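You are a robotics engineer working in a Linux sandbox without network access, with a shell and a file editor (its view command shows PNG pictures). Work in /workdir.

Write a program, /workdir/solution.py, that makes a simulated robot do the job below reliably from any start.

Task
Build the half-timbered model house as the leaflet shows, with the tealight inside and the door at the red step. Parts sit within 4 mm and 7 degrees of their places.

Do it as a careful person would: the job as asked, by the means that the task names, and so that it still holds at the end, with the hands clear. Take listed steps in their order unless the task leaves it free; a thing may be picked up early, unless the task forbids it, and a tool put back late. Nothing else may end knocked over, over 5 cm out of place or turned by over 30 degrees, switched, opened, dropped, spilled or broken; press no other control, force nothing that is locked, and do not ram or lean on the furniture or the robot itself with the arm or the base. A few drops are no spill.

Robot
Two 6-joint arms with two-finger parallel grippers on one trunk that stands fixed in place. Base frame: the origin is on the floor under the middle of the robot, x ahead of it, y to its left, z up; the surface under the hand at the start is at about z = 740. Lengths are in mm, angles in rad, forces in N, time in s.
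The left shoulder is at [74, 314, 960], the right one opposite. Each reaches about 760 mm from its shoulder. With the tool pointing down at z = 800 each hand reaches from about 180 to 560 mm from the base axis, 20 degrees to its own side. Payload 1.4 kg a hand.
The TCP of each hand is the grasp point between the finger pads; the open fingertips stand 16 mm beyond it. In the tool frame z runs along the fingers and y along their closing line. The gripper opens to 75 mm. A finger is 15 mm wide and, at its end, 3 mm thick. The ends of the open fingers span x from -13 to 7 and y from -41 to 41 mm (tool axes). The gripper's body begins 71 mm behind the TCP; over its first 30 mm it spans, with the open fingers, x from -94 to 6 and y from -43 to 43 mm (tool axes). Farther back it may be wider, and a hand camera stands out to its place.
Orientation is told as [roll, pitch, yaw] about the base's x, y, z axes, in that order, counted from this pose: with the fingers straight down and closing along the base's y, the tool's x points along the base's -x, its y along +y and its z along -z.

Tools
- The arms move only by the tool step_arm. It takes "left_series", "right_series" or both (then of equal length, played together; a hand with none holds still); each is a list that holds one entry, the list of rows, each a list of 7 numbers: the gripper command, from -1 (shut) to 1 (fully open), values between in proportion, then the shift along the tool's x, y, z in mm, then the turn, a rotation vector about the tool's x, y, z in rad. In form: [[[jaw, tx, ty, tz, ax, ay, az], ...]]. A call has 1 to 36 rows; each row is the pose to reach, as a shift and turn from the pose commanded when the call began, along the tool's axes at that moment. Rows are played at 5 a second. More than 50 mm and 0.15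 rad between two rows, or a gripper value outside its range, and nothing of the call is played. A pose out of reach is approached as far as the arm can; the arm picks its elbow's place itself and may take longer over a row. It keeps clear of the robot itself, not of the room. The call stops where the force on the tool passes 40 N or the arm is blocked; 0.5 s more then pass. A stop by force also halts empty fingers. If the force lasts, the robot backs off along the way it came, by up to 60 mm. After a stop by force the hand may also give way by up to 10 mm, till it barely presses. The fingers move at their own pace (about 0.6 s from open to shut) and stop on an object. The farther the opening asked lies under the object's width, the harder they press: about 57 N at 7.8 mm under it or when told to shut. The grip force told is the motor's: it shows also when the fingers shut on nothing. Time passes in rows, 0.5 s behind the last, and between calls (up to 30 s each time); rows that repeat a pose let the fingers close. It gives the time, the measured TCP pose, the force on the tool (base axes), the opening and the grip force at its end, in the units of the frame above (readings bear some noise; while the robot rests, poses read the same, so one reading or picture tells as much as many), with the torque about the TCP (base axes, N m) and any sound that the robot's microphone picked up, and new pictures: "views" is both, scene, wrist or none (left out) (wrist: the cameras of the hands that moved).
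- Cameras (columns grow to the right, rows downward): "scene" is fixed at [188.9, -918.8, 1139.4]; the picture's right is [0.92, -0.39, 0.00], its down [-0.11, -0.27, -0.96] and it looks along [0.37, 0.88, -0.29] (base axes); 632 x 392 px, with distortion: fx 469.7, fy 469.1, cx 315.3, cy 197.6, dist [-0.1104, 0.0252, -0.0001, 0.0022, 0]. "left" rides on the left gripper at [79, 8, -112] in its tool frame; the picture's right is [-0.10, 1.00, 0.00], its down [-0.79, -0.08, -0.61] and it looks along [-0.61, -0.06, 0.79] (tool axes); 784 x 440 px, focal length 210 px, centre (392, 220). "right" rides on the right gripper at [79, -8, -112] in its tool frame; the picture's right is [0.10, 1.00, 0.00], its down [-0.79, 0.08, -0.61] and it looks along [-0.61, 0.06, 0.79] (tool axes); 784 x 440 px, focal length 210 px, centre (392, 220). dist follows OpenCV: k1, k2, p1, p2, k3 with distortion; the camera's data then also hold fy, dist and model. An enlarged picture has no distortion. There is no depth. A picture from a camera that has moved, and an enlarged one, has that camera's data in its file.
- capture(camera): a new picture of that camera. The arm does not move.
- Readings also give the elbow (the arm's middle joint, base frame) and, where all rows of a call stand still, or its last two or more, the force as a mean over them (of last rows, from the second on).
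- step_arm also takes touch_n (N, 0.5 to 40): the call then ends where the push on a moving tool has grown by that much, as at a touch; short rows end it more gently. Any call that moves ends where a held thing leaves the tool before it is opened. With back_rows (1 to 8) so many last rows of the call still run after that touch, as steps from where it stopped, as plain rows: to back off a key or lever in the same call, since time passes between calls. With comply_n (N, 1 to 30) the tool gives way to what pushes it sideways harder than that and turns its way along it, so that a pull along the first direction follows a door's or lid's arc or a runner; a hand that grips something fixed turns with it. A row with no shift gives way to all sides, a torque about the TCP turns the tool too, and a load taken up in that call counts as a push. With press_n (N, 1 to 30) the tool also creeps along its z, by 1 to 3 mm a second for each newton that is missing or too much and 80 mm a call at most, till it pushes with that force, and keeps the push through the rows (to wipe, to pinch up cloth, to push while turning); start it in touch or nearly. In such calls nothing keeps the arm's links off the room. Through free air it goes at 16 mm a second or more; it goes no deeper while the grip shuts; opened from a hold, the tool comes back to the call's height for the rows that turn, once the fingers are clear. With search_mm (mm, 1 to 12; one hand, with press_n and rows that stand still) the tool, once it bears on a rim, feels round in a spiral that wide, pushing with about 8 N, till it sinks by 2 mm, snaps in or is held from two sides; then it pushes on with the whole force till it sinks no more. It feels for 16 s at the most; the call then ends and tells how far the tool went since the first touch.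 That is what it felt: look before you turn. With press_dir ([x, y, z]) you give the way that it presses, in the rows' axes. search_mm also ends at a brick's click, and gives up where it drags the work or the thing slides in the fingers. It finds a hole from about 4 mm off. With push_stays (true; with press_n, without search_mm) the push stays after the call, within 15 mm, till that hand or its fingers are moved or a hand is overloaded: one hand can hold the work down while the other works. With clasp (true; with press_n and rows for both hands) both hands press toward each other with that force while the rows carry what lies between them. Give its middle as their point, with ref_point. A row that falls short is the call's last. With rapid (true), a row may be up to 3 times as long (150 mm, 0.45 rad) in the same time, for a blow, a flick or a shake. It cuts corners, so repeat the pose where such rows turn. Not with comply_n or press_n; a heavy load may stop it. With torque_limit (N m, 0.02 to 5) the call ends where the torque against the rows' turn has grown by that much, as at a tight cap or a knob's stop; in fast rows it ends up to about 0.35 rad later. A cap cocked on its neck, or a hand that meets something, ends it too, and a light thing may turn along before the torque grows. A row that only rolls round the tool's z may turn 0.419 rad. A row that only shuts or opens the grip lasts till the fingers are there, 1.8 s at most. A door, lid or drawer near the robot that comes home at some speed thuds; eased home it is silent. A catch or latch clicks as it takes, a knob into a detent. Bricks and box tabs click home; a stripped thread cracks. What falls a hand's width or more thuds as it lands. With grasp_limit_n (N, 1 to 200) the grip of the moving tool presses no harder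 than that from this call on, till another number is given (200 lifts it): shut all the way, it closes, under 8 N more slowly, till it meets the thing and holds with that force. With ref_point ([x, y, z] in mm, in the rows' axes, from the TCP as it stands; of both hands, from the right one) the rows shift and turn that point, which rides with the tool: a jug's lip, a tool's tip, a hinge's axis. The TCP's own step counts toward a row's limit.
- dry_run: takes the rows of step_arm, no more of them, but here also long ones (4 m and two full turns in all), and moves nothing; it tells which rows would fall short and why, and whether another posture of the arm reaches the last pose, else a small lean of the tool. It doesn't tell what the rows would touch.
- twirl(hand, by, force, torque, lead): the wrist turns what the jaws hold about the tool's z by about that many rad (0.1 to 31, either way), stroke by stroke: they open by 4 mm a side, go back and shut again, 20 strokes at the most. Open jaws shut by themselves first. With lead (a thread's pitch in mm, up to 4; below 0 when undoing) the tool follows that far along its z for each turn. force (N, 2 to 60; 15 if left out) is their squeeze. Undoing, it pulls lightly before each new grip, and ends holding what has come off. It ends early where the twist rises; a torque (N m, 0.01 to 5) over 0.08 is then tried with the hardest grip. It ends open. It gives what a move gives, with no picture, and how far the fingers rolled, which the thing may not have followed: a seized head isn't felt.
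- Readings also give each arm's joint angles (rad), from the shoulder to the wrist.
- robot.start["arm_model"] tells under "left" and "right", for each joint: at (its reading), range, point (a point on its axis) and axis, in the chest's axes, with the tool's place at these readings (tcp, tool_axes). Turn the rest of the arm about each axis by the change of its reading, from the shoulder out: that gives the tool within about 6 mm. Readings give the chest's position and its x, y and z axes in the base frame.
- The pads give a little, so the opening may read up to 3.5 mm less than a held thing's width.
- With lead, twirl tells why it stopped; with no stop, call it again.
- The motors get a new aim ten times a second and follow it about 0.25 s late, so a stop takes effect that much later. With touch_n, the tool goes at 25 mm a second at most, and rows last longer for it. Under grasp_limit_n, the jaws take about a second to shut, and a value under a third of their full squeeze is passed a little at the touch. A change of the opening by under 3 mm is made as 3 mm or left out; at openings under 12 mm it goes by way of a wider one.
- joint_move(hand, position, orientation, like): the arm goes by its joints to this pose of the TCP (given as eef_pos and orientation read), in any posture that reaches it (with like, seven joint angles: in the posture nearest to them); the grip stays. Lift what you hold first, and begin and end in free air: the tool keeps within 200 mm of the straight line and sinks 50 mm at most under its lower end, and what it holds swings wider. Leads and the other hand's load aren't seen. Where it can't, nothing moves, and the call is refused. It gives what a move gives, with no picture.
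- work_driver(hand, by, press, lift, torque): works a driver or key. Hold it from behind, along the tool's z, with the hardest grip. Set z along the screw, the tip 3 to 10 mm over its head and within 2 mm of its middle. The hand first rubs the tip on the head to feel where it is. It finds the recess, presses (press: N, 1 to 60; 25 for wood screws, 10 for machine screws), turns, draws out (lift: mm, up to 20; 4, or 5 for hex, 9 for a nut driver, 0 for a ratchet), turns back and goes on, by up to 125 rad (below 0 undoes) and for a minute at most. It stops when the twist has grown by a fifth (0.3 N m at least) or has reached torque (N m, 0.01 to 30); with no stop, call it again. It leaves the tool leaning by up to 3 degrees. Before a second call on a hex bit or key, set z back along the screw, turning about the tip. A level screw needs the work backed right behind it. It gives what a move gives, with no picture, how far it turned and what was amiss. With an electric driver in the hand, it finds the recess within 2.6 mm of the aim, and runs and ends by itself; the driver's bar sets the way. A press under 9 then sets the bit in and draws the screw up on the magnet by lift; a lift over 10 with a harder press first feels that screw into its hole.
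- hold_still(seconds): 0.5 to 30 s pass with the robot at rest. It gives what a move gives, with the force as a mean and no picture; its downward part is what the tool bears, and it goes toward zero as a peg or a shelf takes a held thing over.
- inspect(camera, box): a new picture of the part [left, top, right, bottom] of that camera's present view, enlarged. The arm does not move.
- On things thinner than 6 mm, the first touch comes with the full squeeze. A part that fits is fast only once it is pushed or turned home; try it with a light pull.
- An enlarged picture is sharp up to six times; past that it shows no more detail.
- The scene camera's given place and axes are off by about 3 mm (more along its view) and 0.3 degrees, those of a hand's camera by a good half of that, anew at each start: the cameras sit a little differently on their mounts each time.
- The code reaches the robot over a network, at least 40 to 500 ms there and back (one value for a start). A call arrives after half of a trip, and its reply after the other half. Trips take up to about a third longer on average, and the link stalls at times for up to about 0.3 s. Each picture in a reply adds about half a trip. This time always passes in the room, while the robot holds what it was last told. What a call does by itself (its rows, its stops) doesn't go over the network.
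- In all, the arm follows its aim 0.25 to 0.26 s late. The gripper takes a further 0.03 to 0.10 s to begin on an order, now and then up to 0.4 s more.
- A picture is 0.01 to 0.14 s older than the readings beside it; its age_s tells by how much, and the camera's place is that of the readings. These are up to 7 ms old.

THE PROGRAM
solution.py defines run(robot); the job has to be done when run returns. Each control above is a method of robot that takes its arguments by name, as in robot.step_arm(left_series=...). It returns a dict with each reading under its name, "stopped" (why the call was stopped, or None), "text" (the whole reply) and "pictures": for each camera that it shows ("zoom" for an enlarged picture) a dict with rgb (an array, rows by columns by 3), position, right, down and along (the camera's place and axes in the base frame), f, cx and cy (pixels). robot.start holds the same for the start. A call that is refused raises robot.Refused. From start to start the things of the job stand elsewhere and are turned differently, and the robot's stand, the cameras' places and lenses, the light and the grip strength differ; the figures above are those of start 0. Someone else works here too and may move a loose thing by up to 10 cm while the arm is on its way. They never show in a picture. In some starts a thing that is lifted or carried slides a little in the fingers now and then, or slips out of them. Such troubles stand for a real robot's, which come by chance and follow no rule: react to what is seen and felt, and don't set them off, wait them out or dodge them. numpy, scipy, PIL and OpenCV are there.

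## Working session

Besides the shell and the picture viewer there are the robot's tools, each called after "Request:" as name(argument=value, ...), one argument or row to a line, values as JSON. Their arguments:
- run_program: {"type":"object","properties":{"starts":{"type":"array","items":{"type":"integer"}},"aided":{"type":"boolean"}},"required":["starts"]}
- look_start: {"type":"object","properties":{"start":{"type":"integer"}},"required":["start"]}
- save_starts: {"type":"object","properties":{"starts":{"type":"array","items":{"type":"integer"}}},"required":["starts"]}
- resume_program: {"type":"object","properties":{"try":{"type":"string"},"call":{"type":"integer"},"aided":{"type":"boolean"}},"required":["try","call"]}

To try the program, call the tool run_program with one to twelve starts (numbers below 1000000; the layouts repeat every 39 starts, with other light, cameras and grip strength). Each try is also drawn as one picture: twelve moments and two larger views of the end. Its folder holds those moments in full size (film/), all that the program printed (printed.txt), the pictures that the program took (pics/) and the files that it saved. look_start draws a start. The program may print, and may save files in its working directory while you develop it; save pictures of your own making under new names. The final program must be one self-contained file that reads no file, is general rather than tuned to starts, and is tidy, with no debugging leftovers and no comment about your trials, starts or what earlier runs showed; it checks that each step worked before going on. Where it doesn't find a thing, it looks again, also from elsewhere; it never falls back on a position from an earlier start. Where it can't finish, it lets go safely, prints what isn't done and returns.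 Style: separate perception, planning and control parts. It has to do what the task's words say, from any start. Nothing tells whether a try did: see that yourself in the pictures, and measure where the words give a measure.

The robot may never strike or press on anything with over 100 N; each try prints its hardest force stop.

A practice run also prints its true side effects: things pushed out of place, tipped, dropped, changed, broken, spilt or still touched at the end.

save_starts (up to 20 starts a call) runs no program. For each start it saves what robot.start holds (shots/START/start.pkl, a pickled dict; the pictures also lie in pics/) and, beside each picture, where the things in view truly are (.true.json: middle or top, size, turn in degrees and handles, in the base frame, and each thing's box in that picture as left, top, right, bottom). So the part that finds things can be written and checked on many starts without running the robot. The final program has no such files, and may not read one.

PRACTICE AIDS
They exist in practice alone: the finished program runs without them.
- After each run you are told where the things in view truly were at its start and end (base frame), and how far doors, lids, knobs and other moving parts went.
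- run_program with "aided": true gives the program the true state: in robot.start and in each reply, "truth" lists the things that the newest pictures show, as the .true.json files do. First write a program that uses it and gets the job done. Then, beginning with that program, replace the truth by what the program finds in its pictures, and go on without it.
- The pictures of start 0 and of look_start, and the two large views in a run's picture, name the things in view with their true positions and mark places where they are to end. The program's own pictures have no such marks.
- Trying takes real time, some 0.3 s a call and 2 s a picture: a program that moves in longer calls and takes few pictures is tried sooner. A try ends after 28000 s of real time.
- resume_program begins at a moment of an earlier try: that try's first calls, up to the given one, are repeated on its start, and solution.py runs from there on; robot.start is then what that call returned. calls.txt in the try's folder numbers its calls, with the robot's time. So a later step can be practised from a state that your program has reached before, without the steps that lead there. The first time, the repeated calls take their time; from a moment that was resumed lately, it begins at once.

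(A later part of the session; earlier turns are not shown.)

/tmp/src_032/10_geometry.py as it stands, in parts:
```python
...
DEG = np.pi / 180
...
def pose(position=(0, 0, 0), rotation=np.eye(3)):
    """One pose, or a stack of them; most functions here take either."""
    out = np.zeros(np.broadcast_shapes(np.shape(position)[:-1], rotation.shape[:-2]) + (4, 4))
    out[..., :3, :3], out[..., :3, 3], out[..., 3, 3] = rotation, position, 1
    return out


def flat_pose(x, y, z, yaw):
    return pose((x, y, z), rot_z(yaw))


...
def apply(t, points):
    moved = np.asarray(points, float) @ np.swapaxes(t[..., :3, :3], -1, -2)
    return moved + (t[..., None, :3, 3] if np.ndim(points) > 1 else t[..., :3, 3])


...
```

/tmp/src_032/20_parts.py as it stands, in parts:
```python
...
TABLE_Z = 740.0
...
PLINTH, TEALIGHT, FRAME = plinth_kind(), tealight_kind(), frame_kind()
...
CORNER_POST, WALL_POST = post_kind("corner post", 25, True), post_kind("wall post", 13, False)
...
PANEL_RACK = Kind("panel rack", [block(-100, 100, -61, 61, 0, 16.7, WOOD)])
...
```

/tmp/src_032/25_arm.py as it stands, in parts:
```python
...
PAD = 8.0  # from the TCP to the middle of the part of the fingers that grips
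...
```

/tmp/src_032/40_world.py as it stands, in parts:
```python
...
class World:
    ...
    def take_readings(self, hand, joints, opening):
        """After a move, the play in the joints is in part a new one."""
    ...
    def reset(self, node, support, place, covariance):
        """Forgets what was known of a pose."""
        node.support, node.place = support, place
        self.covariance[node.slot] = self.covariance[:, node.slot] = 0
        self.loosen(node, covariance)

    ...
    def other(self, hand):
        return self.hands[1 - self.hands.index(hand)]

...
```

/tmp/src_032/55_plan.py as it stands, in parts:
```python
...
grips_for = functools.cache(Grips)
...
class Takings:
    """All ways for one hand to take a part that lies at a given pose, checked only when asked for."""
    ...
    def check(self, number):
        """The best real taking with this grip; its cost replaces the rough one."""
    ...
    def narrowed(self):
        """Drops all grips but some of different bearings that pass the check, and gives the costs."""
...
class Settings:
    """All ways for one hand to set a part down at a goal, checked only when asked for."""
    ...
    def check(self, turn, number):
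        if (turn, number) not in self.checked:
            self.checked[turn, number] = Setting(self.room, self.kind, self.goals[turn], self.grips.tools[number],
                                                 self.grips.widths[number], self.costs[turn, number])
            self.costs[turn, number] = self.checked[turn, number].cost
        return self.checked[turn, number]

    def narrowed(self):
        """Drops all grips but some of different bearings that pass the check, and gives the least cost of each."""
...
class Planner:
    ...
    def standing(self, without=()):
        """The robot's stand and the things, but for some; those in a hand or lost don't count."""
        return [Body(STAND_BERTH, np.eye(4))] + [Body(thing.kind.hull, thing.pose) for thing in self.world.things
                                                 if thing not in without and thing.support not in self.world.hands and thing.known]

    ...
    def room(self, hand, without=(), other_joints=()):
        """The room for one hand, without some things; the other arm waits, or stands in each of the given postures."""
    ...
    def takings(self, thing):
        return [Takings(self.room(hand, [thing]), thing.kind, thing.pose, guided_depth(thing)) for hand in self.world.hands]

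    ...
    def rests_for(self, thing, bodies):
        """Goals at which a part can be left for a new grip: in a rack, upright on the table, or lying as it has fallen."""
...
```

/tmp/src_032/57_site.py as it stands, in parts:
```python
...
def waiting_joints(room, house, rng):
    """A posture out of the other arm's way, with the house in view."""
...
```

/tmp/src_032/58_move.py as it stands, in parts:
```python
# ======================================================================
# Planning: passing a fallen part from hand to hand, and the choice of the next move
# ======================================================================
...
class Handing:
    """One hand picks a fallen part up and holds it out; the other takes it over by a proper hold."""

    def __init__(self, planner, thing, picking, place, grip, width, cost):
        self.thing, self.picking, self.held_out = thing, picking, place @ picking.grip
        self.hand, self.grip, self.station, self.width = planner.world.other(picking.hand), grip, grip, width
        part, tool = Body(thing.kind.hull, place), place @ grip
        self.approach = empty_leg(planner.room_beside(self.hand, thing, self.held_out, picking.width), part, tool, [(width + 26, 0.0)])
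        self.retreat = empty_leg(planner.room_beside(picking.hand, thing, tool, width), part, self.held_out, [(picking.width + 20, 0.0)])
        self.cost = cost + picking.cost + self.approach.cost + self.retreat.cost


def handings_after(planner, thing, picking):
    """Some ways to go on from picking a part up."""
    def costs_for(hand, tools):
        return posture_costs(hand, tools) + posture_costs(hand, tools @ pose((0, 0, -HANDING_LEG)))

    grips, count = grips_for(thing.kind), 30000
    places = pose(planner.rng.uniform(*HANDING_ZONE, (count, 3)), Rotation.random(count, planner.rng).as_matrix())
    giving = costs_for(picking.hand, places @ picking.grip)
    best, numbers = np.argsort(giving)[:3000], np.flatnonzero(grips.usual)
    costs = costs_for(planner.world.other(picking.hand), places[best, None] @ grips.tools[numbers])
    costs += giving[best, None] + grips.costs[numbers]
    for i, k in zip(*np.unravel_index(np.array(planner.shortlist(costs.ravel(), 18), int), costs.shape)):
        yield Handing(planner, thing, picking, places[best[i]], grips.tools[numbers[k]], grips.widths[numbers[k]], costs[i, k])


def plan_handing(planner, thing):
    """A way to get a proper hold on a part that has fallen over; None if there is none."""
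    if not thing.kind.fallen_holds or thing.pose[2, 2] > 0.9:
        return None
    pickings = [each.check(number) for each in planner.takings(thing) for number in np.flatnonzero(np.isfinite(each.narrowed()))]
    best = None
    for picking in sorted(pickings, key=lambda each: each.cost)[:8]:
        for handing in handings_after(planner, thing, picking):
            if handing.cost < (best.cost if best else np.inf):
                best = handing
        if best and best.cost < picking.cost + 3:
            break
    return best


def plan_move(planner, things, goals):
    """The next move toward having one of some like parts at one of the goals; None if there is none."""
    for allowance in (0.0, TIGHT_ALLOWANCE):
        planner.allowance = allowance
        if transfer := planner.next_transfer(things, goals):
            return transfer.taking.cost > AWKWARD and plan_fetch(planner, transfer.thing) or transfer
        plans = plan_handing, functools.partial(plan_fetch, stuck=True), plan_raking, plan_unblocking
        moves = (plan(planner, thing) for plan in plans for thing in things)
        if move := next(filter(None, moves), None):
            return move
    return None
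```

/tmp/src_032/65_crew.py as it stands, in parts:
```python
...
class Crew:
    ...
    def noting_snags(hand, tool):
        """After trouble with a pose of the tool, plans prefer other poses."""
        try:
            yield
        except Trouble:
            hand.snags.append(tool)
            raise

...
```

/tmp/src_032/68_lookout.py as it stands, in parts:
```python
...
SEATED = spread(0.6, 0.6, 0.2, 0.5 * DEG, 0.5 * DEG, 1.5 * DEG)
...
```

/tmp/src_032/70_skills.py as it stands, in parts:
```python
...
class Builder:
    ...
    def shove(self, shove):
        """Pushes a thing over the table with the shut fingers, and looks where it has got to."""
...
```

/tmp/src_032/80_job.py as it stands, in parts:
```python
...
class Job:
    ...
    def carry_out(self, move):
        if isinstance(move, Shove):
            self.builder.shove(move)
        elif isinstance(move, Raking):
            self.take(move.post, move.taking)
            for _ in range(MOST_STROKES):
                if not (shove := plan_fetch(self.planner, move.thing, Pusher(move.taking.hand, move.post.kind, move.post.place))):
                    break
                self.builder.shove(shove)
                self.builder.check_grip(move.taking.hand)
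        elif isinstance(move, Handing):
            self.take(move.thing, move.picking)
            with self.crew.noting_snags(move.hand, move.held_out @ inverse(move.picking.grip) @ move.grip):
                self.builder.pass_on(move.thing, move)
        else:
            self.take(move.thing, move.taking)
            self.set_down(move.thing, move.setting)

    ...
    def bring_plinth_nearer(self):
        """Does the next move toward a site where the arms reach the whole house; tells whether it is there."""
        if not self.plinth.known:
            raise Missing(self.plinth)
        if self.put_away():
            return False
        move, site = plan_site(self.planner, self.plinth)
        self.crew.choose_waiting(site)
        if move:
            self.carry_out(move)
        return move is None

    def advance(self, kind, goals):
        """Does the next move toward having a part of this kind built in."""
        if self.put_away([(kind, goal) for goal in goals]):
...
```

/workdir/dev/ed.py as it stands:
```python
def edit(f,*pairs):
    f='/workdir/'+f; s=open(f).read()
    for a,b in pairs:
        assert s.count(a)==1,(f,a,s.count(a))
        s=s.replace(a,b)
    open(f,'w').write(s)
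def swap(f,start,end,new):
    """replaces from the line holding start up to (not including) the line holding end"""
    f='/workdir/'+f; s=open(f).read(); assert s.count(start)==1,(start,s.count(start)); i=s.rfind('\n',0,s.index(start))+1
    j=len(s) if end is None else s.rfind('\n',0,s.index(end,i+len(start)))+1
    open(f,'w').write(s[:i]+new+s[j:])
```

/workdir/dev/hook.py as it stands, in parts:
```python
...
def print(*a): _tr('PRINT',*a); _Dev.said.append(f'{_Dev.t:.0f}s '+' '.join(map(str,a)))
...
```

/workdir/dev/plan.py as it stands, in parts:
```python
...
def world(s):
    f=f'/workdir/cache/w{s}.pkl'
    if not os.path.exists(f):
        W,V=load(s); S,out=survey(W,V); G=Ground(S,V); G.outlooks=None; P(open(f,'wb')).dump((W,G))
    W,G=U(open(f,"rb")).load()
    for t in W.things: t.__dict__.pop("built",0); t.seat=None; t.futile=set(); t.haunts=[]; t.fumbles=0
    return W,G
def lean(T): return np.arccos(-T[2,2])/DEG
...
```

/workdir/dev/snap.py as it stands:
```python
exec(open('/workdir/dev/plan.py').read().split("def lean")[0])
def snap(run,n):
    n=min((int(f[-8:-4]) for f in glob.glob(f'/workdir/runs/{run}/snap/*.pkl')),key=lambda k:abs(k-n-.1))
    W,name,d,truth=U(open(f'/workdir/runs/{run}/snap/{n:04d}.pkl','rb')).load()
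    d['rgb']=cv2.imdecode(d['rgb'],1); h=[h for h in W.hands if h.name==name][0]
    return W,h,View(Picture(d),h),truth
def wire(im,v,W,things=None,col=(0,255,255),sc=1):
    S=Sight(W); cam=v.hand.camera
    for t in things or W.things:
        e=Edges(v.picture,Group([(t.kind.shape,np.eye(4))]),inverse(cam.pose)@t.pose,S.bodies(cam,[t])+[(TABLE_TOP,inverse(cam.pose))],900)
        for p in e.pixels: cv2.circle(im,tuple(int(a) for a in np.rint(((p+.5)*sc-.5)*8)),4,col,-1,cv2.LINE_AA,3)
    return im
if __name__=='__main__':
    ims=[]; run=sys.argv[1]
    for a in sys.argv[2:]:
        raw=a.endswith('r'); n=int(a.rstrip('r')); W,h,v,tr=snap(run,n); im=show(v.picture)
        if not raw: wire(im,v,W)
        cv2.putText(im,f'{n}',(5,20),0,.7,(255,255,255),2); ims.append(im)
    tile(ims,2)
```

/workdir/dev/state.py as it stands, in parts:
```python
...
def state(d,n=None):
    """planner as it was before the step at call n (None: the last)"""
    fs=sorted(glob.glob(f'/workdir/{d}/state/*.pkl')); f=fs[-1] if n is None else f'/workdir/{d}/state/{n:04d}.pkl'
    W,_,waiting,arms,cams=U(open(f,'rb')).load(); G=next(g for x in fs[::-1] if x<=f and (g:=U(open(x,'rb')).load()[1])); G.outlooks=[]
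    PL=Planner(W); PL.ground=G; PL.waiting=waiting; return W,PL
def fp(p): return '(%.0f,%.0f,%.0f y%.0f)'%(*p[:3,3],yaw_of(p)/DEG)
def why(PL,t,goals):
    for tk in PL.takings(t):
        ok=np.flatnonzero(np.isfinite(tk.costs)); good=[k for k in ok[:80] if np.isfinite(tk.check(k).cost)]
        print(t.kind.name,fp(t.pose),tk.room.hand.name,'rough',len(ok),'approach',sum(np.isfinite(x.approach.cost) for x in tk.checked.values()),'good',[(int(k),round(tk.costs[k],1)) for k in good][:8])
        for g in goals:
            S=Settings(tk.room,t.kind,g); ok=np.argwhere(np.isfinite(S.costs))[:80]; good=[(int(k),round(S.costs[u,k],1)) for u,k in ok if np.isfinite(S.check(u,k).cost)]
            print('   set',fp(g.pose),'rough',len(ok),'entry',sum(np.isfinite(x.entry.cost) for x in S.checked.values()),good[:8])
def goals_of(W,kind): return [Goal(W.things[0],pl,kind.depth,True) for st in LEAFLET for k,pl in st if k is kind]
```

```bash
cd /workdir && sed -n 30,75p dev/plan.py; cat > /tmp/t4.py <<'E'
import os; os.environ['OPENBLAS_NUM_THREADS']='1'
exec(open('/workdir/dev/state.py').read())
import time
W,G=world(22); PL=Planner(W); PL.ground=G; pl=W.things[0]
pl.place=flat_pose(374,-131,TABLE_Z,-28*DEG)
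for h in W.hands: PL.waiting[h]=np.array([-.8,0,1.4,1.4,1.57,0])
for h in W.hands:
    q=waiting_joints(PL.room(h),pl.pose,np.random.default_rng(0)); PL.waiting[h]=q; W.take_readings(h,q,75)
print([ (t.kind.name[:6],fp(t.pose)) for t in W.things if t.kind in (CORNER_POST,WALL_POST,TEALIGHT,PANEL_RACK,FRAME)])
goals=goals_of(W,CORNER_POST); posts=[t for t in W.things if t.kind is CORNER_POST]
last=min(posts,key=lambda t:np.hypot(t.pose[0,3]-300,t.pose[1,3]-340)); g0=min(goals,key=lambda g:np.hypot(g.pose[0,3]-419,g.pose[1,3]+206))
for t,g in zip([t for t in posts if t is not last],[g for g in goals if g is not g0]): W.reset(t,pl,g.place,SEATED); t.seat=g
te=[t for t in W.things if t.kind is TEALIGHT][0]; g=goals_of(W,TEALIGHT)[0]; W.reset(te,pl,g.place,SEATED); te.seat=g
why(PL,last,[g0])
t0=time.time(); m=plan_move(PL,[last],[g0]); print(m,time.time()-t0)
if isinstance(m,Transfer): print(m.taking.hand.name,m.taking.cost,m.setting.cost,fp(m.setting.goal.pose))
rests=PL.rests_for(last,PL.standing([last])); print(len(rests))
for tk in PL.takings(last):
    print(tk.room.hand.name,[(fp(r.pose),round(float(Takings(tk.room,CORNER_POST,r.pose,r.depth,False).costs.min()),1)) for r in rests[::4]])
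E
python3 /tmp/t4.py
```

```text
        q=waiting_joints(PL.room(h),plinth.pose,rng); PL.waiting[h]=q; W.take_readings(h,q,75)
        if verbose: print(q,h.pose[:3,3],h.camera.pose[:3,3])
    bad=0
    for step in LEAFLET:
        for kind in dict.fromkeys(k for k,_ in step):
            goals=[Goal(plinth,pl,kind.depth,True) for k,pl in step if k is kind]
            for tries in range(3*len(goals)+12):
                things=[t for t in W.things if t.kind is kind and not t.built]
                if not things or not goals: break
                t1=time.time(); tr=plan_move(PL,things,goals); thing=tr and tr.thing
                if isinstance(tr,Shove): shove(tr); txt+=f" {thing.kind.name[:2]}-s"; continue
                if isinstance(tr,Raking):
                    pu=Pusher(tr.taking.hand,CORNER_POST,inverse(tr.taking.grip)); txt+=' rake(%.0f,%.0fs)'%(np.arcsin(tr.taking.grip[2,0])/DEG,time.time()-t1)
                    for _ in range(8):
                        if not (sh:=plan_fetch(PL,thing,pu)): break
                        shove(sh); txt+='r'
                    continue
                if tr is None or tries==3*len([k for k,_ in step if k is kind])+11:
                    if verbose:
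                        P(open(f'/tmp/fail{s}.pkl','wb')).dump((W,G,[PL.waiting[h] for h in W.hands],W.things.index(things[0]),goals[0].place))
                        for t in things:
                            for tk in PL.takings(t):
                                ok=np.flatnonzero(np.isfinite(tk.costs)); good=[k for k in ok[:80] if np.isfinite(tk.check(k).cost)]
                                print('  FAIL',kind.name,f(t.pose),tk.room.hand.name,'rough',len(ok),'approach',sum(np.isfinite(x.approach.cost) for x in tk.checked.values()),'good',[(int(k),round(tk.costs[k],1)) for k in good][:6],end=' ')
                                for g in goals:
                                    S=Settings(tk.room,kind,g); ok=np.argwhere(np.isfinite(S.costs))[:80]; good=[int(k) for u,k in ok if np.isfinite(S.check(u,k).cost)]
                                    print('set',len(ok),sum(np.isfinite(x.entry.cost) for x in S.checked.values()),good[:8],end=' ')
                                print()
                    txt+=f' **{kind.name} {[f(t.pose) for t in things]}**'; bad+=1
                    for t,g in zip(things,goals): t.support,t.place,t.seat=plinth,g.place,g
                    break
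                tk,st=tr.taking,tr.setting; h=tk.hand; o=[x for x in W.hands if x is not h][0]; W.take_readings(o,PL.waiting[o],75)
                a=joints_for(shifted(thing.pose@tk.station,tk.approach.corners[-1]),h.side)
                r1,d1=PL.room(h).route(h.joints,a,cover_of(hand_bodies(tk.approach.opening)),0,rng)
                b=joints_for(shifted(thing.pose@tk.station,tk.lift.corners[-1]),h.side); c=joints_for(shifted(st.goal.pose@tk.grip,st.entry.corners[-1]),h.side)
                r2,d2=PL.room(h,[thing]).route(b,c,cover_of(hand_bodies(tk.width)+[(thing.kind.hull,inverse(tk.grip))]),0,rng)
                slack=gap(tk.grip,tk.station)[1]/DEG
                if verbose: print(f'{thing.kind.name:14s}{h.name:6s}{f(thing.pose):18s}-> {f(st.goal.pose):18s} cost {tk.cost:.1f}+{st.cost:.1f} lean {lean(thing.pose@tk.station):.0f}/{lean(st.goal.pose@tk.grip):.0f} slack {slack:.0f} routes {len(r1)},{len(r2)} dip {d1:.0f},{d2:.0f} {time.time()-t1:.1f}s', '' if st.goal.final else 'REST')
                txt+=f" {thing.kind.name[:2]}{'' if st.goal.final else '>'}{h.name[0].upper()}{tr.cost:.0f}"+(f'~{slack:.0f}' if slack>1 else '')+(f'!{max(d1,d2):.0f}' if max(d1,d2)>3 else '')
                thing.support,thing.place=st.goal.support,st.goal.place
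                W.take_readings(h,joints_for(shifted(st.goal.pose@tk.grip,st.retreat.corners[-1]),h.side),75)
                if st.goal.final: thing.seat=st.goal; goals=[g for g in goals if gap(g.place,st.goal.place)[0]>1]
    print(txt,f'{time.time()-t0:.0f}s',flush=True)
if __name__=='__main__':
    for s in sys.argv[1:]: s=="-" or dry(int(s),len(sys.argv)==2)
[('panel ', '(445,152,740 y-80)'), ('corner', '(319,388,757 y-21)'), ('corner', '(368,370,757 y-111)'), ('corner', '(416,351,757 y-21)'), ('corner', '(300,340,757 y-111)'), ('wall p', '(349,321,757 y-21)'), ('wall p', '(398,303,757 y-111)'), ('timber', '(332,-380,740 y112)'), ('tealig', '(706,69,740 y-4)')]
corner post (300,340,757 y-111) left rough 208 approach 71 good [(33, np.float64(0.7)), (34, np.float64(0.2)), (35, np.float64(0.2)), (36, np.float64(0.6)), (82, np.float64(2.6)), (83, np.float64(0.8)), (84, np.float64(0.4)), (85, np.float64(0.3))]
   set (419,-206,764 y62) rough 7 entry 0 []
corner post (300,340,757 y-111) right rough 0 approach 0 good []
   set (419,-206,764 y62) rough 80 entry 57 [(7, np.float64(1.3)), (8, np.float64(0.2)), (9, np.float64(0.2)), (10, np.float64(0.2)), (11, np.float64(0.2)), (57, np.float64(0.2)), (58, np.float64(0.2)), (59, np.float64(0.2))]
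None 3.00331711769104
16
left [('(319,388,757 y-21)', 0.0), ('(368,370,757 y-111)', 0.0), ('(416,351,757 y-21)', 0.0), ('(300,340,757 y-111)', 0.0)]
right [('(319,388,757 y-21)', inf), ('(368,370,757 y-111)', inf), ('(416,351,757 y-21)', inf), ('(300,340,757 y-111)', inf)]
```

```bash
cd /workdir; grep -l "TAKE OVER" runs/*/trace.txt; grep -h -A12 "TAKE OVER" runs/*/trace.txt | grep "TAKE OVER\|jaw\|PRINT" | cut -c1-130 | head -30; sed -n 98,119p src/20_parts.py; cat dev/handtest.py
```

```text
runs/028_start195/trace.txt
runs/028_start196/trace.txt
runs/028_start197/trace.txt
runs/028_start201/trace.txt
runs/029_start205/trace.txt
runs/030_start207/trace.txt
  43.9 c18  TAKE OVER gable left (296,21,1099 y97) cost 4.1 grip [-12.7 45.0 6.0]
  58.5 c25    jaw 0 -> 11.2 grip 57.5
  59.8 c26    jaw 28 -> 28.2 grip 0.0
 111.6 c52  TAKE OVER gable right (354,70,1082 y-90) cost 5.7 grip [0.0 0.0 58.0]
 126.2 c59    jaw 0 -> 7.2 grip 56.9
 127.5 c60    jaw 32 -> 32.2 grip 0.1
 171.9 c80  TAKE OVER ridge beam right (278,57,1096 y88) cost 13.7 grip [55.0 3.0 8.0]
 188.2 c87    jaw 0 -> 26.2 grip 56.8
 189.5 c88    jaw 34 -> 34.0 grip 0.0
  38.4 c18  TAKE OVER gable left (252,-24,1095 y-83) cost 6.7 grip [-12.7 45.0 6.0]
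  56.3 c27    jaw 0 -> 11.2 grip 55.6
  57.5 c28    jaw 28 -> 28.2 grip 0.1
  92.0 c40  TAKE OVER ridge beam right (313,55,1135 y-59) cost 6.3 grip [-55.0 3.0 8.0]
 107.2 c47    jaw 0 -> 26.0 grip 54.9
 108.5 c48    jaw 34 -> 33.8 grip 0.0
  43.4 c18  TAKE OVER gable left (296,21,1099 y97) cost 4.2 grip [-12.7 45.0 6.0]
  62.7 c26    jaw 0 -> 10.9 grip 58.8
  64.2 c27    jaw 28 -> 28.2 grip 0.1
  42.2 c22  TAKE OVER gable left (234,-26,1038 y-54) cost 13.1 grip [-12.7 45.0 6.0]
  58.0 c29    jaw 0 -> 11.2 grip 50.0
  59.2 c30    jaw 28 -> 28.4 grip 0.1
 129.6 c59  TAKE OVER gable right (291,-5,1035 y40) cost 6.1 grip [0.0 0.0 50.0]
 141.7 c66    jaw 0 -> 7.4 grip 50.5
 142.8 c67    jaw 32 -> 32.0 grip 0.3
 186.2 c87  TAKE OVER ridge beam left (277,-19,1129 y-36) cost 7.9 grip [-55.0 3.0 8.0]
 200.3 c94    jaw 0 -> 26.2 grip 50.1
 201.5 c95    jaw 34 -> 34.2 grip 0.1
1479.1 c751 TAKE OVER ridge beam left (382,13,1124 y-20) cost 7.2 grip [0.0 0.0 12.0]
1495.8 c758   jaw 0 -> 13.2 grip 57.3
1497.2 c759   jaw 48 -> 48.0 grip 0.1
             taper(circle(3.9, sides=10), circle(1.1, sides=10), 22.5, 32.5, BRASS)]
    hull = [prism(circle(18.8, sides=12), 0, 18.2, WAX), block(-3.5, 3.5, -3.5, 3.5, 18.2, 33, BRASS)]
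    holds = [((0, 0, z), angle, 38, cost) for angle in np.arange(12) * np.pi / 12
             for z, cost in ((16.0, 0.0), (19.0, 0.6))]
    shoves = [((-19 * np.cos(angle), -19 * np.sin(angle), 9), angle, 9, 9) for angle in np.arange(24) * np.pi / 12]
    return Kind("tealight", [body] + flame, hull, 12, holds, 3.0, shoves=shoves, falls=side_falls(1), slack=0.0)


def post_kind(name, peg, corner):
    if corner:
        body = [(-10, 6, -10, 6), (6, 10, -10, -3.6), (-10, -3.6, 6, 10), (3.6, 10, 3.6, 10)]
    else:
        body = [(-6, 6, -3.6, 3.6), (-10, 10, 3.6, 10), (-10, 10, -10, -3.6)]
    tenon = block(-5.8, 5.8, -5.8, 5.8, -11, 0, TIMBER)
    top = 78 + peg
    solids = [block(*sides, 0, 78, TIMBER) for sides in body] + [
        tenon, prism(circle(3.9, sides=12), 78, top - 2, WOOD),
        taper(circle(3.9, sides=12), circle(2.7, sides=12), top - 2, top, WOOD)]
    hull = [block(-10, 10, -10, 10, 0, 78, TIMBER), tenon, prism(circle(4, sides=6), 78, top, WOOD)]
    holds = [((0, 0, z), angle, 20, cost) for angle in (0, np.pi / 2) for z, cost in ((60, 0.0), (68, 0.2))]
    holds += shallow_holds(60, 5, 20, 1.5) + [((0, 0, z), angle, 20, MAKESHIFT) for angle in (0, np.pi / 2) for z in (14, 36)]
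    return Kind(name, solids, hull, 1 if corner else 2, holds, 11.0, 11.0, falls=side_falls(4 if corner else 2))
# ---------------- development only: lay a part down gently (by a hand-over), then recover it ----------------
def _lay_flat(job,kind):
    P=job.planner; g=grips_for(kind); keep=g.usual
    best=None
    g.usual=g.makeshift&np.isin(g.widths,(12,28))&(g.costs<MAKESHIFT+.2)
    try:
        for thing in [t for t in job.world.things if t.kind is kind and t.known and t.pose[2,2]>.9]:
            picks=[e.check(n) for e in P.takings(thing) for n in np.flatnonzero(np.isfinite(e.narrowed())&keep)]
            for p in sorted(picks,key=lambda e:e.cost)[:4]:
                for h in handings_after(P,thing,p):
                    if h.cost<(best.cost if best else np.inf): best=h
    finally: g.usual=keep
    if not best: raise Trouble('test: no first handing')
    job.carry_out(best); thing=best.thing
    rests=[r for turn in kind.turns for r in P.table_rests(kind,P.standing(),kind.falls[0]@turn[:3,:3])]
    s=P.setting_for(best.hand,thing,rests)
    if not s: raise Trouble('test: no lying rest')
    job.set_down(thing,s)
    return thing
def _recover(job,thing):
    if job.put_away(): return
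    if not thing.known: raise Missing(thing)
    m=plan_handing(job.planner,thing)
    if not m: raise Trouble('test: no handing')
    job.carry_out(m)
def _build(job):
    job.crew.choose_waiting(job.plinth.pose)
    for kind in (GABLE,RIDGE):
        thing=job.attempt(_lay_flat,job,kind)
        if not thing: job.attempt(job.put_away); continue
        _tr('LAID',kind.name,_f(thing.pose))
        for hand in job.world.hands: job.attempt(job.crew.step_aside,hand)
        job.attempt(job.lookout.search,thing)
        for _ in range(5):
            if thing.support is None and thing.known and thing.pose[2,2]>.9: print('recovered',kind.name); break
            job.attempt(_recover,job,thing)
Job.build=_build
```

```bash
cd /workdir && python3 dev/pics.py 032_start253 -l 0 75 | awk '{printf "%s %s %s %s%s%s%s; ", $1,$3,$4,$5,$6,$7,$8}' | cut -c1-3000
```

```text
276   ; 0 c3 2.9 [257.309.1131.]; 1 c6 5.7 [256.-307.1131.]; 2 c8 7.8 [311.308.1172.]; 3 c10 9.9 [310.-307.1173.]; 4 c13 31.9 [420.125.921.]z2.1; 5 c15 34.0 [418.120.897.]z2.0; 6 c27 51.5 [465.39.917.]z2.1; 7 c28 52.0 [465.39.917.]z1.8; 8 c29 52.2 [266.-374.1007.]; 9 c32 62.4 [450.-197.1036.]; 10 c35 70.6 [428.94.1043.]; 11 c39 83.9 [124.-33.996.]z2.6; 12 c41 86.9 [123.-40.898.]z2.2; 13 c43 89.6 [124.-39.999.]z2.1; 14 c44 89.7 [219.-395.1082.]; 15 c46 96.8 [123.-39.999.]z2.6; 16 c48 99.8 [122.-39.897.]z2.2; 17 c50 102.5 [122.-38.998.]z2.1; 18 c51 102.6 [219.-395.1083.]; 19 c53 109.7 [122.-38.999.]z2.6; 20 c55 112.9 [121.-39.898.]z2.2; 21 c57 115.7 [123.-39.999.]z2.1; 22 c58 115.8 [219.-395.1083.]; 23 c60 123.0 [123.-39.998.]z2.6; 24 c62 126.0 [123.-40.898.]z2.2; 25 c64 128.8 [123.-38.999.]z2.1; 26 c65 128.9 [219.-395.1083.]; 27 c67 136.0 [123.-38.999.]z2.6; 28 c69 139.0 [122.-39.897.]z2.2; 29 c71 141.7 [124.-38.998.]z2.1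; 30 c72 141.9 [219.-396.1083.]; 31 c74 150.3 [123.-38.983.]z2.5; 32 c76 153.2 [123.-40.897.]z2.2; 33 c78 155.8 [123.-38.980.]z2.0; 34 c79 155.9 [219.-396.1083.]; 35 c81 164.4 [123.-38.981.]z2.5; 36 c83 167.2 [123.-39.897.]z2.2; 37 c85 169.8 [123.-39.981.]z2.0; 38 c86 169.9 [219.-396.1083.]; 39 c88 179.0 [123.-39.981.]z2.5; 40 c90 181.9 [122.-39.897.]z2.2; 41 c92 184.5 [123.-38.981.]z2.0; 42 c93 184.6 [219.-396.1083.]; 43 c95 194.0 [124.-38.982.]z2.5; 44 c97 197.0 [123.-39.898.]z2.2; 45 c99 199.6 [123.-39.981.]z2.0; 46 c100 199.7 [219.-396.1083.]; 47 c102 207.8 [123.-38.981.]z2.5; 48 c104 210.6 [122.-39.897.]z2.2; 49 c106 213.1 [123.-38.981.]z2.0; 50 c107 213.3 [219.-396.1083.]; 51 c109 223.6 [123.-38.981.]z2.6; 52 c111 226.5 [122.-38.898.]z2.2; 53 c113 229.1 [123.-38.981.]z2.0; 54 c114 229.2 [219.-396.1083.]; 55 c116 238.1 [122.-38.982.]z2.6; 56 c118 240.9 [123.-39.898.]z2.2; 57 c120 243.4 [123.-38.981.]z2.0; 58 c121 243.6 [219.-396.1083.]; 59 c123 252.2 [123.-38.982.]z2.6; 60 c125 255.1 [123.-40.897.]z2.2; 61 c127 257.7 [123.-37.981.]z2.0; 62 c128 257.8 [219.-396.1083.]; 63 c130 267.9 [123.-37.981.]z2.5; 64 c132 270.8 [122.-39.898.]z2.2; 65 c134 273.4 [124.-38.980.]z2.0; 66 c135 273.5 [219.-396.1083.]; 67 c137 281.9 [124.-38.980.]z2.5; 68 c139 284.7 [123.-39.898.]z2.2; 69 c141 287.3 [124.-39.980.]z2.0; 70 c142 287.4 [219.-396.1084.]; 71 c146 297.0 [510.42.848.]z3.5; 72 c149 300.3 [509.43.816.]z3.6; 73 c156 317.9 [361.84.851.]z1.6; 74 c157 318.4 [462.-363.985.]; 75 c159 321.2 [357.82.834.]z2.8; 
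```

```bash
cd /workdir && python3 dev/pics.py 032_start253 6 11 12 13 && cat src/56_shove.py | sed -n 1,200p
```

```text
# ======================================================================
# Planning: shoving a thing over the table, with the shut fingertips or with a stick
# ======================================================================

SHOVE_LENGTHS = (40.0, 85.0)
SHOVE_SHARES = np.linspace(0, 1, 7)
SHOVE_GAP = 4.0  # from the fingertips to the wall before they push
YAW_STEPS = 48
TIPS = np.vstack([finger.outline[finger.outline[:, 2] > -35][::2, :3] for finger in FINGERS.values()])
SHOVE_REACH = 735.0
MOST_FETCH_TRIES, MOST_FETCH_PLACES = 1500, 80
TIGHT_ALLOWANCE = 2.5
AWKWARD = 5.0  # a taking that costs more is worth a shove first
LANE = Shape([block(-40, 220, -90, 90, -10, 100, HAND)])  # the room that a leaning hand needs before a part


class Pusher:
    """What shoves: the shut fingertips of either hand, or the foot of a post that one hand holds as a stick."""

    def __init__(self, hand=None, kind=None, place=None):
        self.hand, self.stick = hand, [(kind.hull, place)] if hand else []
        self.tips = np.vstack([TIPS] + [apply(inner, shape.probes) for shape, inner in self.stick])
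        self.reach = SHOVE_REACH + (120 if hand else 30)
        leans = range(0, 91, 10) if hand else (*range(-10, 41, 10), 46, 51, 55, 58, 61)
        self.turns = np.array([rot_y(-lean * DEG) @ rot_x(tilt * DEG) @ rot_z(roll * DEG) @ FINGERS_DOWN
                               for lean in leans for tilt in (-20, 0, 20) for roll in (-90, -70, -45, 0, 45, 70, 90)])


FINGERTIPS = Pusher()


def spot_of(places):
    return places[..., 0, 3] + 1j * places[..., 1, 3]


def pose_key(spots, yaws):
    """Equal for poses on the table that are nearly the same."""
    return np.round(spots / 16) + 100 * np.round(yaws % (2 * np.pi) / (8 * DEG))


def remoteness(places):
    return np.maximum(reach_to(spot_of(places)) - 560, 0) / 14


def reach_to(spots):
    """How far positions, given as complex numbers, lie from the nearer arm."""
    return np.minimum(*(np.abs(spots - complex(*arm_base(side)[:2])) for side in (-1, 1)))


class Shoves:
    """Where each shove takes a kind of thing, in its own frame: positions as complex numbers, and yaws."""

    def __init__(self, kind):
        foot = kind.hull.corners[kind.hull.corners[:, 2] < kind.hull.low[2] + 0.1]
        radius = 0.85 * np.linalg.norm(foot[:, :2], axis=1).max()  # at which the table's friction acts
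        rows = [(*shove, length * np.clip(radius / 45, 0.55, 1)) for shove in kind.shoves for length in SHOVE_LENGTHS]
        self.points, self.headings, self.walls, self.highest, self.lengths = (np.array(column, float) for column in zip(*rows))
        self.contacts = contacts = self.points[:, 0] + 1j * self.points[:, 1]
        ways = np.exp(1j * self.headings)
        spins = (contacts.conj() * ways).imag / radius ** 2 + 1e-9
        self.yaws = np.outer(spins * self.lengths / np.abs(ways + 1j * spins * contacts), SHOVE_SHARES)
        self.spots = (ways / (1j * spins))[:, None] * (np.exp(1j * self.yaws) - 1)
        self.paths = pose(np.stack([self.spots.real, self.spots.imag, 0 * self.yaws], -1), rot_z(self.yaws))

    def efforts(self, numbers, gaps):
        return 0.5 + self.lengths[numbers] / 400 + np.maximum(30 - gaps, 0) / 40


shoves_for = functools.cache(Shoves)


class Shove:
    """One hand's shove. The thing's path and the tool's poses are given in the thing's first frame."""

    def __init__(self, hand, thing, number, tools, tip, approach, retreat):
        self.hand, self.thing, self.contact = hand, thing, number // len(SHOVE_LENGTHS)
        self.path, self.tools, self.tip = shoves_for(thing.kind).paths[number], tools, tip
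        self.approach, self.retreat, self.cost = approach, retreat, np.inf
        self.drags = not shoves_for(thing.kind).walls[number]


def shove_tools(hand, pusher, kind, place, number):
    """For each turn of the tool: its poses along a shove, the same drawn back from the wall, and its touching point."""
    shoves = shoves_for(kind)
    path = place @ shoves.paths[number]
    contacts = apply(path, shoves.points[number])
    ways = path[:, :3, :3] @ rot_z(shoves.headings[number])[:, 0]
    outward = contacts[0] - arm_base(hand.side)
    turns = rot_z(np.arctan2(outward[1], outward[0])) @ pusher.turns
    points = pusher.tips @ np.swapaxes(turns, 1, 2)
    lowest = points[..., 2].min(1)
    ahead = np.where(points[..., 2] <= lowest[:, None] + shoves.walls[number], points @ ways[0], -np.inf)
    touching = ahead > ahead.max(1, keepdims=True) - 1
    touch = (points * touching[..., None]).sum(1) / touching.sum(1)[:, None]
    low = touch[:, 2] - lowest < shoves.highest[number]
    tools = pose(contacts[:, None] - np.c_[touch[:, :2], lowest][low], turns[low])
    return tools, shifted(tools, 1.5 * UP - SHOVE_GAP * ways[:, None]), np.einsum("ni,nij->nj", touch[low], turns[low])


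def rough_shove_costs(room, tools):
    costs = np.maximum(station_costs(room, tools[0], UP, 0), station_costs(room, tools[-1], UP, 0))
    return costs + 1.5 * (1 + tools[0, :, 2, 2]) / (1 - np.cos(45 * DEG))


def hand_for_shove(rooms, thing, place, number, pusher=FINGERTIPS):
    """The best way to carry out a shove on a thing at a given pose; None if neither hand can."""
    shoves, options = shoves_for(thing.kind), []
    for room in rooms:
        distance = np.linalg.norm((apply(place, shoves.points[number]) - arm_base(room.hand.side))[:2])
        futile = (room.hand, number // len(SHOVE_LENGTHS)) in thing.futile
        if distance > pusher.reach or futile or pusher.hand not in (None, room.hand):
            continue
        tools, apart, tips = shove_tools(room.hand, pusher, thing.kind, place, number)
        costs = rough_shove_costs(room, tools)
        options += [(costs[k], room, tools[:, k], apart[:, k], tips[k]) for k in np.flatnonzero(np.isfinite(costs))]
    for _, room, tools, apart, tip in sorted(options, key=lambda option: option[0])[:12]:
        movers = hand_bodies(0) + pusher.stick
        if min(clearance(movers, tools, room.bodies), room.floor_clearance(movers[2:], tools)) > 5:
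            places = place @ shoves.paths[number]
            legs = [empty_leg(room, Body(thing.kind.hull, places[k]), apart[k], [(0.0, 0.0)], pusher.stick) for k in (0, -1)]
            if np.isfinite(legs[0].cost + legs[1].cost):
                return Shove(room.hand, thing, number, inverse(place) @ np.r_[apart[:1], tools[1:]], tip, *legs)
    return None


class Leeway:
    """How much room a kind of thing has on the table, at each position and yaw."""

    def __init__(self, free, kind):
        corners = cv2.convexHull(np.float32(kind.hull.corners[:, :2]))[:, 0] @ (1, 1j)
        rim = np.concatenate([np.linspace(a, b, int(abs(b - a) / 16) + 2) for a, b in zip(corners, np.roll(corners, 1))])
        size, maps = int(np.abs(rim).max() / CELL) + 1, []
        for yaw in np.arange(YAW_STEPS) * 2 * np.pi / YAW_STEPS:
            cells, kernel = np.round(rim * np.exp(1j * yaw) / CELL) + size * (1 + 1j), np.zeros((2 * size + 1,) * 2, np.uint8)
            kernel[cells.real.astype(int), cells.imag.astype(int)] = 1
            maps.append(cv2.erode(np.uint8(np.minimum(free, 255)), kernel))
        self.maps = np.array(maps)

    def at(self, spots, yaws):
        cells = cells_of(np.stack([spots.real, spots.imag], -1))
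        steps = np.rint(yaws * YAW_STEPS / (2 * np.pi)).astype(int) % YAW_STEPS
        return self.maps[steps, cells[..., 0], cells[..., 1]].astype(float)


class Outcomes:
    """Places to which a few shoves bring a thing, each with its effort and the shoves that lead there."""

    def __init__(self, thing, leeway, firsts, rounds, region):
        shoves, self.thing = shoves_for(thing.kind), thing
        spots, yaws = np.array([complex(*thing.pose[:2, 3])]), np.array([yaw_of(thing.pose)])
        efforts, self.routes = np.zeros(1), np.full((1, rounds), -1)
        least_gap, frontier = min(leeway.at(spots, yaws)[0] - 3, 15), np.zeros(1, int)
        for step in range(rounds):
            parents, numbers = (grid.ravel() for grid in np.meshgrid(frontier, firsts if step == 0 else range(len(shoves.spots))))
            new_spots = spots[parents, None] + np.exp(1j * yaws[parents, None]) * shoves.spots[numbers, 2::2]
            new_yaws = yaws[parents, None] + shoves.yaws[numbers, 2::2]
            gaps = leeway.at(new_spots, new_yaws).min(1)
            new_efforts = efforts[parents] + shoves.efforts(numbers, gaps)
            touched = reach_to(spots[parents] + np.exp(1j * yaws[parents]) * shoves.contacts[numbers])
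            new_efforts += np.maximum(touched - SHOVE_REACH + 30, 0) / 40
            good = np.flatnonzero((gaps >= least_gap) & region(new_spots[:, -1]) & ((touched < SHOVE_REACH) | (step == 0)))
            good = good[np.argsort(new_efforts[good])]
            known, routes = len(spots), self.routes[parents[good]]
            routes[:, step] = numbers[good]
            spots, yaws, efforts = np.r_[spots, new_spots[good, -1]], np.r_[yaws, new_yaws[good, -1]], np.r_[efforts, new_efforts[good]]
            kept = np.sort(np.unique(pose_key(spots, yaws), return_index=True)[1])
            spots, yaws, efforts, self.routes = spots[kept], yaws[kept], efforts[kept], np.r_[self.routes, routes][kept]
            frontier = np.random.default_rng(0).permutation(np.arange(known, len(kept)))[:1200]
        self.places = pose(np.c_[spots.real, spots.imag, np.full(len(spots), thing.pose[2, 3])], rot_z(yaws))
        self.efforts, self.gaps = efforts, leeway.at(spots, yaws)

    def sweep(self, number):
        """The poses through which the thing passes on the way to one of the places."""
        places = [self.thing.pose]
        for shove in self.routes[number][self.routes[number] >= 0]:
            places += list(places[-1] @ shoves_for(self.thing.kind).paths[shove, 2::2])
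        return np.array(places)


def possible_shoves(rooms, thing):
    return {number: shove for number in range(len(shoves_for(thing.kind).spots))
            if (shove := hand_for_shove(rooms, thing, thing.pose, number))}


def rough_ease(rooms, kind, places):
    """A guess at what it costs to get a part from each of these places."""
    grips = grips_for(kind)
    tools = places[:, None] @ grips.tools[grips.usual]
    taking = np.min([(station_costs(room, tools, UP, 0) + grips.costs[grips.usual]).min(1) for room in rooms], 0)
    return np.minimum(taking, 5 + remoteness(places))


def plan_fetch(planner, thing, pusher=FINGERTIPS, stuck=False):
    """The first of some shoves that bring a part to where it is easier to take; None if there are none.

    Stuck, the part can't be moved on from where it is, even if it can be taken there.
    """
    if thing.support is not None or thing.pose[2, 2] < 0.99 or not thing.kind.shoves:
        return None
    kind, rooms = thing.kind, [planner.room(hand, [thing]) for hand in planner.world.hands]
```

View /workdir/v/m.png

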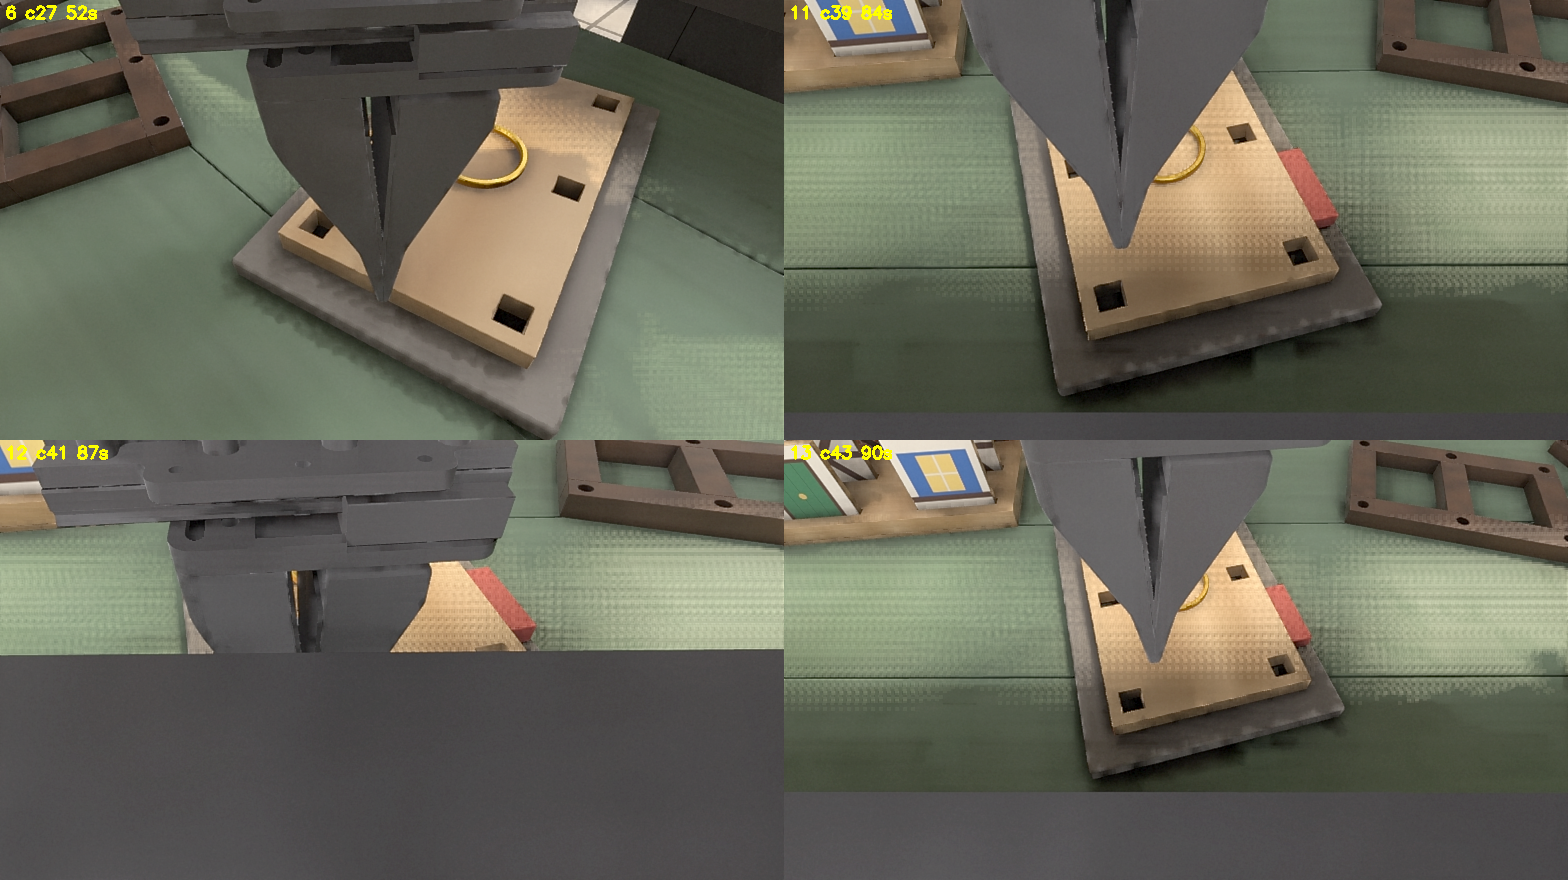

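```bash
cd /workdir && cat > /tmp/e.py <<'E'
exec(open('/workdir/dev/ed.py').read())
edit('src/58_move.py',
("passing a fallen part from hand to hand","passing a part from hand to hand"),
('One hand picks a fallen part up and holds it out','One hand picks a part up and holds it out'),
('''def handings_after(planner, thing, picking):
    """Some ways to go on from picking a part up."""''','''def handings_after(planner, thing, picking, grip_costs):
    """Some ways to go on from picking a part up, given what each grip costs the other hand."""'''),
("np.argsort(giving)[:3000], np.flatnonzero(grips.usual)","np.argsort(giving)[:3000], np.flatnonzero(np.isfinite(grip_costs))"),
("giving[best, None] + grips.costs[numbers]","giving[best, None] + grip_costs[numbers]"))
swap('src/58_move.py','def plan_handing(','def plan_move(','''def best_handing(planner, thing, pickings, grip_costs):
    """The best way to pass a part on after one of some pickings, given what the grips cost each taking hand; None if there is none."""
    best = None
    for picking in pickings:
        for handing in handings_after(planner, thing, picking, grip_costs[planner.world.other(picking.hand)]):
            if handing.cost < (best.cost if best else np.inf):
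                best = handing
        if best and best.cost < picking.cost + 3:
            break
    return best


def cheapest_takings(takings):
    return sorted((each.check(number) for each in takings for number in np.flatnonzero(np.isfinite(each.narrowed()))),
                  key=lambda each: each.cost)


def plan_handing(planner, thing):
    """A way to get a proper hold on a part that has fallen over; None if there is none."""
    if not thing.kind.fallen_holds or thing.pose[2, 2] > 0.9:
        return None
    grips = grips_for(thing.kind)
    grip_costs = dict.fromkeys(planner.world.hands, np.where(grips.usual, grips.costs, np.inf))
    return best_handing(planner, thing, cheapest_takings(planner.takings(thing))[:8], grip_costs)


def plan_relay(planner, thing, goals):
    """A way for the hand that reaches a part to pass it to the hand that reaches a goal; None if there is none."""
    grips, takings = grips_for(thing.kind), planner.takings(thing)
    grip_costs = {each.room.hand: grips.costs + np.min([Settings(each.room, thing.kind, goal).narrowed() for goal in goals], 0)
                  for each in takings}
    givers = [each for each in takings if np.isfinite(grip_costs[planner.world.other(each.room.hand)]).any()]
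    for each in givers:  # the giver has to leave the usual holds free
        each.costs[~grips.makeshift & grips.makeshift.any()] = np.inf
    return best_handing(planner, thing, cheapest_takings(givers)[:12], grip_costs)


''')
edit('src/58_move.py',('''            return move
    return None
''','''            return move
    planner.allowance = 0.0
    return next(filter(None, (plan_relay(planner, thing, goals) for thing in things)), None)
'''))
edit('src/80_job.py',('''        if isinstance(move, Shove):
            self.builder.shove(move)
''','''        if isinstance(move, Shove):
            with self.crew.noting_snags(move.hand, move.thing.pose @ move.tools[0]):
                self.builder.shove(move)
'''))
E
python3 /tmp/e.py; cat dev/ed.py; grep -n "^def plan_move" src/58_move.py; sed -i '/^why(PL/,$d' /tmp/t4.py; cat >> /tmp/t4.py <<'E'
for k in range(3):
    t0=time.time(); m=plan_move(PL,[last],[g0]); print(m,time.time()-t0)
    if m: print('pick',m.picking.hand.name,apply(m.picking.grip,(0,0,PAD)).round(),'lean %.0f'%lean(last.pose@m.picking.station),'cost %.1f'%m.picking.cost,'take',apply(m.grip,(0,0,PAD)).round(),'lean %.0f'%lean(m.grip),'total %.1f'%m.cost,m.approach.cost,m.retreat.cost,fp(m.held_out))
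E
python3 /tmp/t4.py
```

```text
def edit(f,*pairs):
    f='/workdir/'+f; s=open(f).read()
    for a,b in pairs:
        assert s.count(a)==1,(f,a,s.count(a))
        s=s.replace(a,b)
    open(f,'w').write(s)
def swap(f,start,end,new):
    """replaces from the line holding start up to (not including) the line holding end"""
    f='/workdir/'+f; s=open(f).read(); assert s.count(start)==1,(start,s.count(start)); i=s.rfind('\n',0,s.index(start))+1
    j=len(s) if end is None else s.rfind('\n',0,s.index(end,i+len(start)))+1
    open(f,'w').write(s[:i]+new+s[j:])
73:def plan_move(planner, things, goals):
[('panel ', '(445,152,740 y-80)'), ('corner', '(319,388,757 y-21)'), ('corner', '(368,370,757 y-111)'), ('corner', '(416,351,757 y-21)'), ('corner', '(300,340,757 y-111)'), ('wall p', '(349,321,757 y-21)'), ('wall p', '(398,303,757 y-111)'), ('timber', '(332,-380,740 y112)'), ('tealig', '(706,69,740 y-4)')]
None 15.111825466156006
None 14.839158296585083
None 14.007628440856934
```

```bash
cd /workdir && sed -i '/^for k in range(3)/,$d' /tmp/t4.py && cp /tmp/t4.py /tmp/t4base.py && cat >> /tmp/t4.py <<'E'
PL.allowance=0
grips=grips_for(CORNER_POST); tks=PL.takings(last)
gc={e.room.hand:grips.costs+Settings(e.room,CORNER_POST,g0).narrowed() for e in tks}
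R=tks[1].room.hand
print('final grips',[(grips.pads[k].round().tolist(),round(lean(grips.tools[k])),round(gc[R][k],1)) for k in np.flatnonzero(np.isfinite(gc[R]))])
tks[0].costs[~grips.makeshift]=np.inf
P_=cheapest_takings(tks[:1]); print('picks',[(apply(p.grip,(0,0,PAD)).round().tolist(),round(lean(p.grip)),round(p.cost,1)) for p in P_])
for p in P_[:3]+P_[-3:]:
    H=list(handings_after(PL,last,p,gc[R])); print(len(H),[(round(h.approach.cost,1),round(h.retreat.cost,1)) for h in H][:6])
E
python3 /tmp/t4.py | sed 's/np.float64//g'; grep -n "def finger_shape" -A14 src/*.py | cut -d- -f3- | cut -c1-170; grep -n "^PALM\|^CAMERA_MOUNT\|^PAD\|def shallow_holds" -A2 src/*.py | cut -c1-200
```

```text
[('panel ', '(445,152,740 y-80)'), ('corner', '(319,388,757 y-21)'), ('corner', '(368,370,757 y-111)'), ('corner', '(416,351,757 y-21)'), ('corner', '(300,340,757 y-111)'), ('wall p', '(349,321,757 y-21)'), ('wall p', '(398,303,757 y-111)'), ('timber', '(332,-380,740 y112)'), ('tealig', '(706,69,740 y-4)')]
src/25_arm.py:82:def finger_shape(sign, grow=0.0):
    sections = [(16 + grow, -7, 7, 3), (0, -17, 7.5, 6.5), (-27, -41, 9, 13), (-48, -76, 10, 21), (-62, -96, 10, 25)]
    outlines = [rectangle(x0 - grow, x1 + grow, -sign * grow, sign * (thick + grow)) for _, x0, x1, thick in sections]
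    return Shape([taper(outlines[k + 1], outlines[k], sections[k + 1][0], sections[k][0], HAND)
                  for k in range(len(sections) - 1)])


FINGERS = {sign: finger_shape(sign) for sign in (-1, 1)}
FINGER_SHADES = {sign: finger_shape(sign, 1.5) for sign in (-1, 1)}
PALM = Shape([block(-96, 10, -48, 48, -92, -62, HAND), prism(circle(30, -44, 0, 8), -167, -92, HAND),
              block(-92, -68, -25, 25, -122, -92, HAND)])
CAMERA_MOUNT = Shape([block(72, 102, -23, 23, -138, -106, HAND), block(-20, 72, -15, 15, -133, -117, HAND)])
LINK_BALL = Shape([prism(circle(45, sides=8), -45, 45, HAND)])
STAND = Shape([block(-100, 166, -435, 435, 795, 850, HAND)])

src/20_parts.py:76:def shallow_holds(z, aside, width, cost):
src/20_parts.py-77-    """Holds near each face of a square upright, for the fingertips alone."""
src/20_parts.py-78-    return [((-s * aside * np.sin(angle), s * aside * np.cos(angle), z), angle, width, cost)
--
src/25_arm.py:10:PAD = 8.0  # from the TCP to the middle of the part of the fingers that grips
src/25_arm.py-11-FULL_OPENING = 75.0
src/25_arm.py-12-DEAD_ZONE = 85.0
--
src/25_arm.py:91:PALM = Shape([block(-96, 10, -48, 48, -92, -62, HAND), prism(circle(30, -44, 0, 8), -167, -92, HAND),
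src/25_arm.py-92-              block(-92, -68, -25, 25, -122, -92, HAND)])
src/25_arm.py:93:CAMERA_MOUNT = Shape([block(72, 102, -23, 23, -138, -106, HAND), block(-20, 72, -15, 15, -133, -117, HAND)])
src/25_arm.py-94-LINK_BALL = Shape([prism(circle(45, sides=8), -45, 45, HAND)])
src/25_arm.py-95-STAND = Shape([block(-100, 166, -435, 435, 795, 850, HAND)])Traceback (most recent call last):
  File "/tmp/t4.py", line 18, in <module>
    print('final grips',[(grips.pads[k].round().tolist(),round(lean(grips.tools[k])),round(gc[R][k],1)) for k in np.flatnonzero(np.isfinite(gc[R]))])
                                                               ^^^^
NameError: name 'lean' is not defined
```

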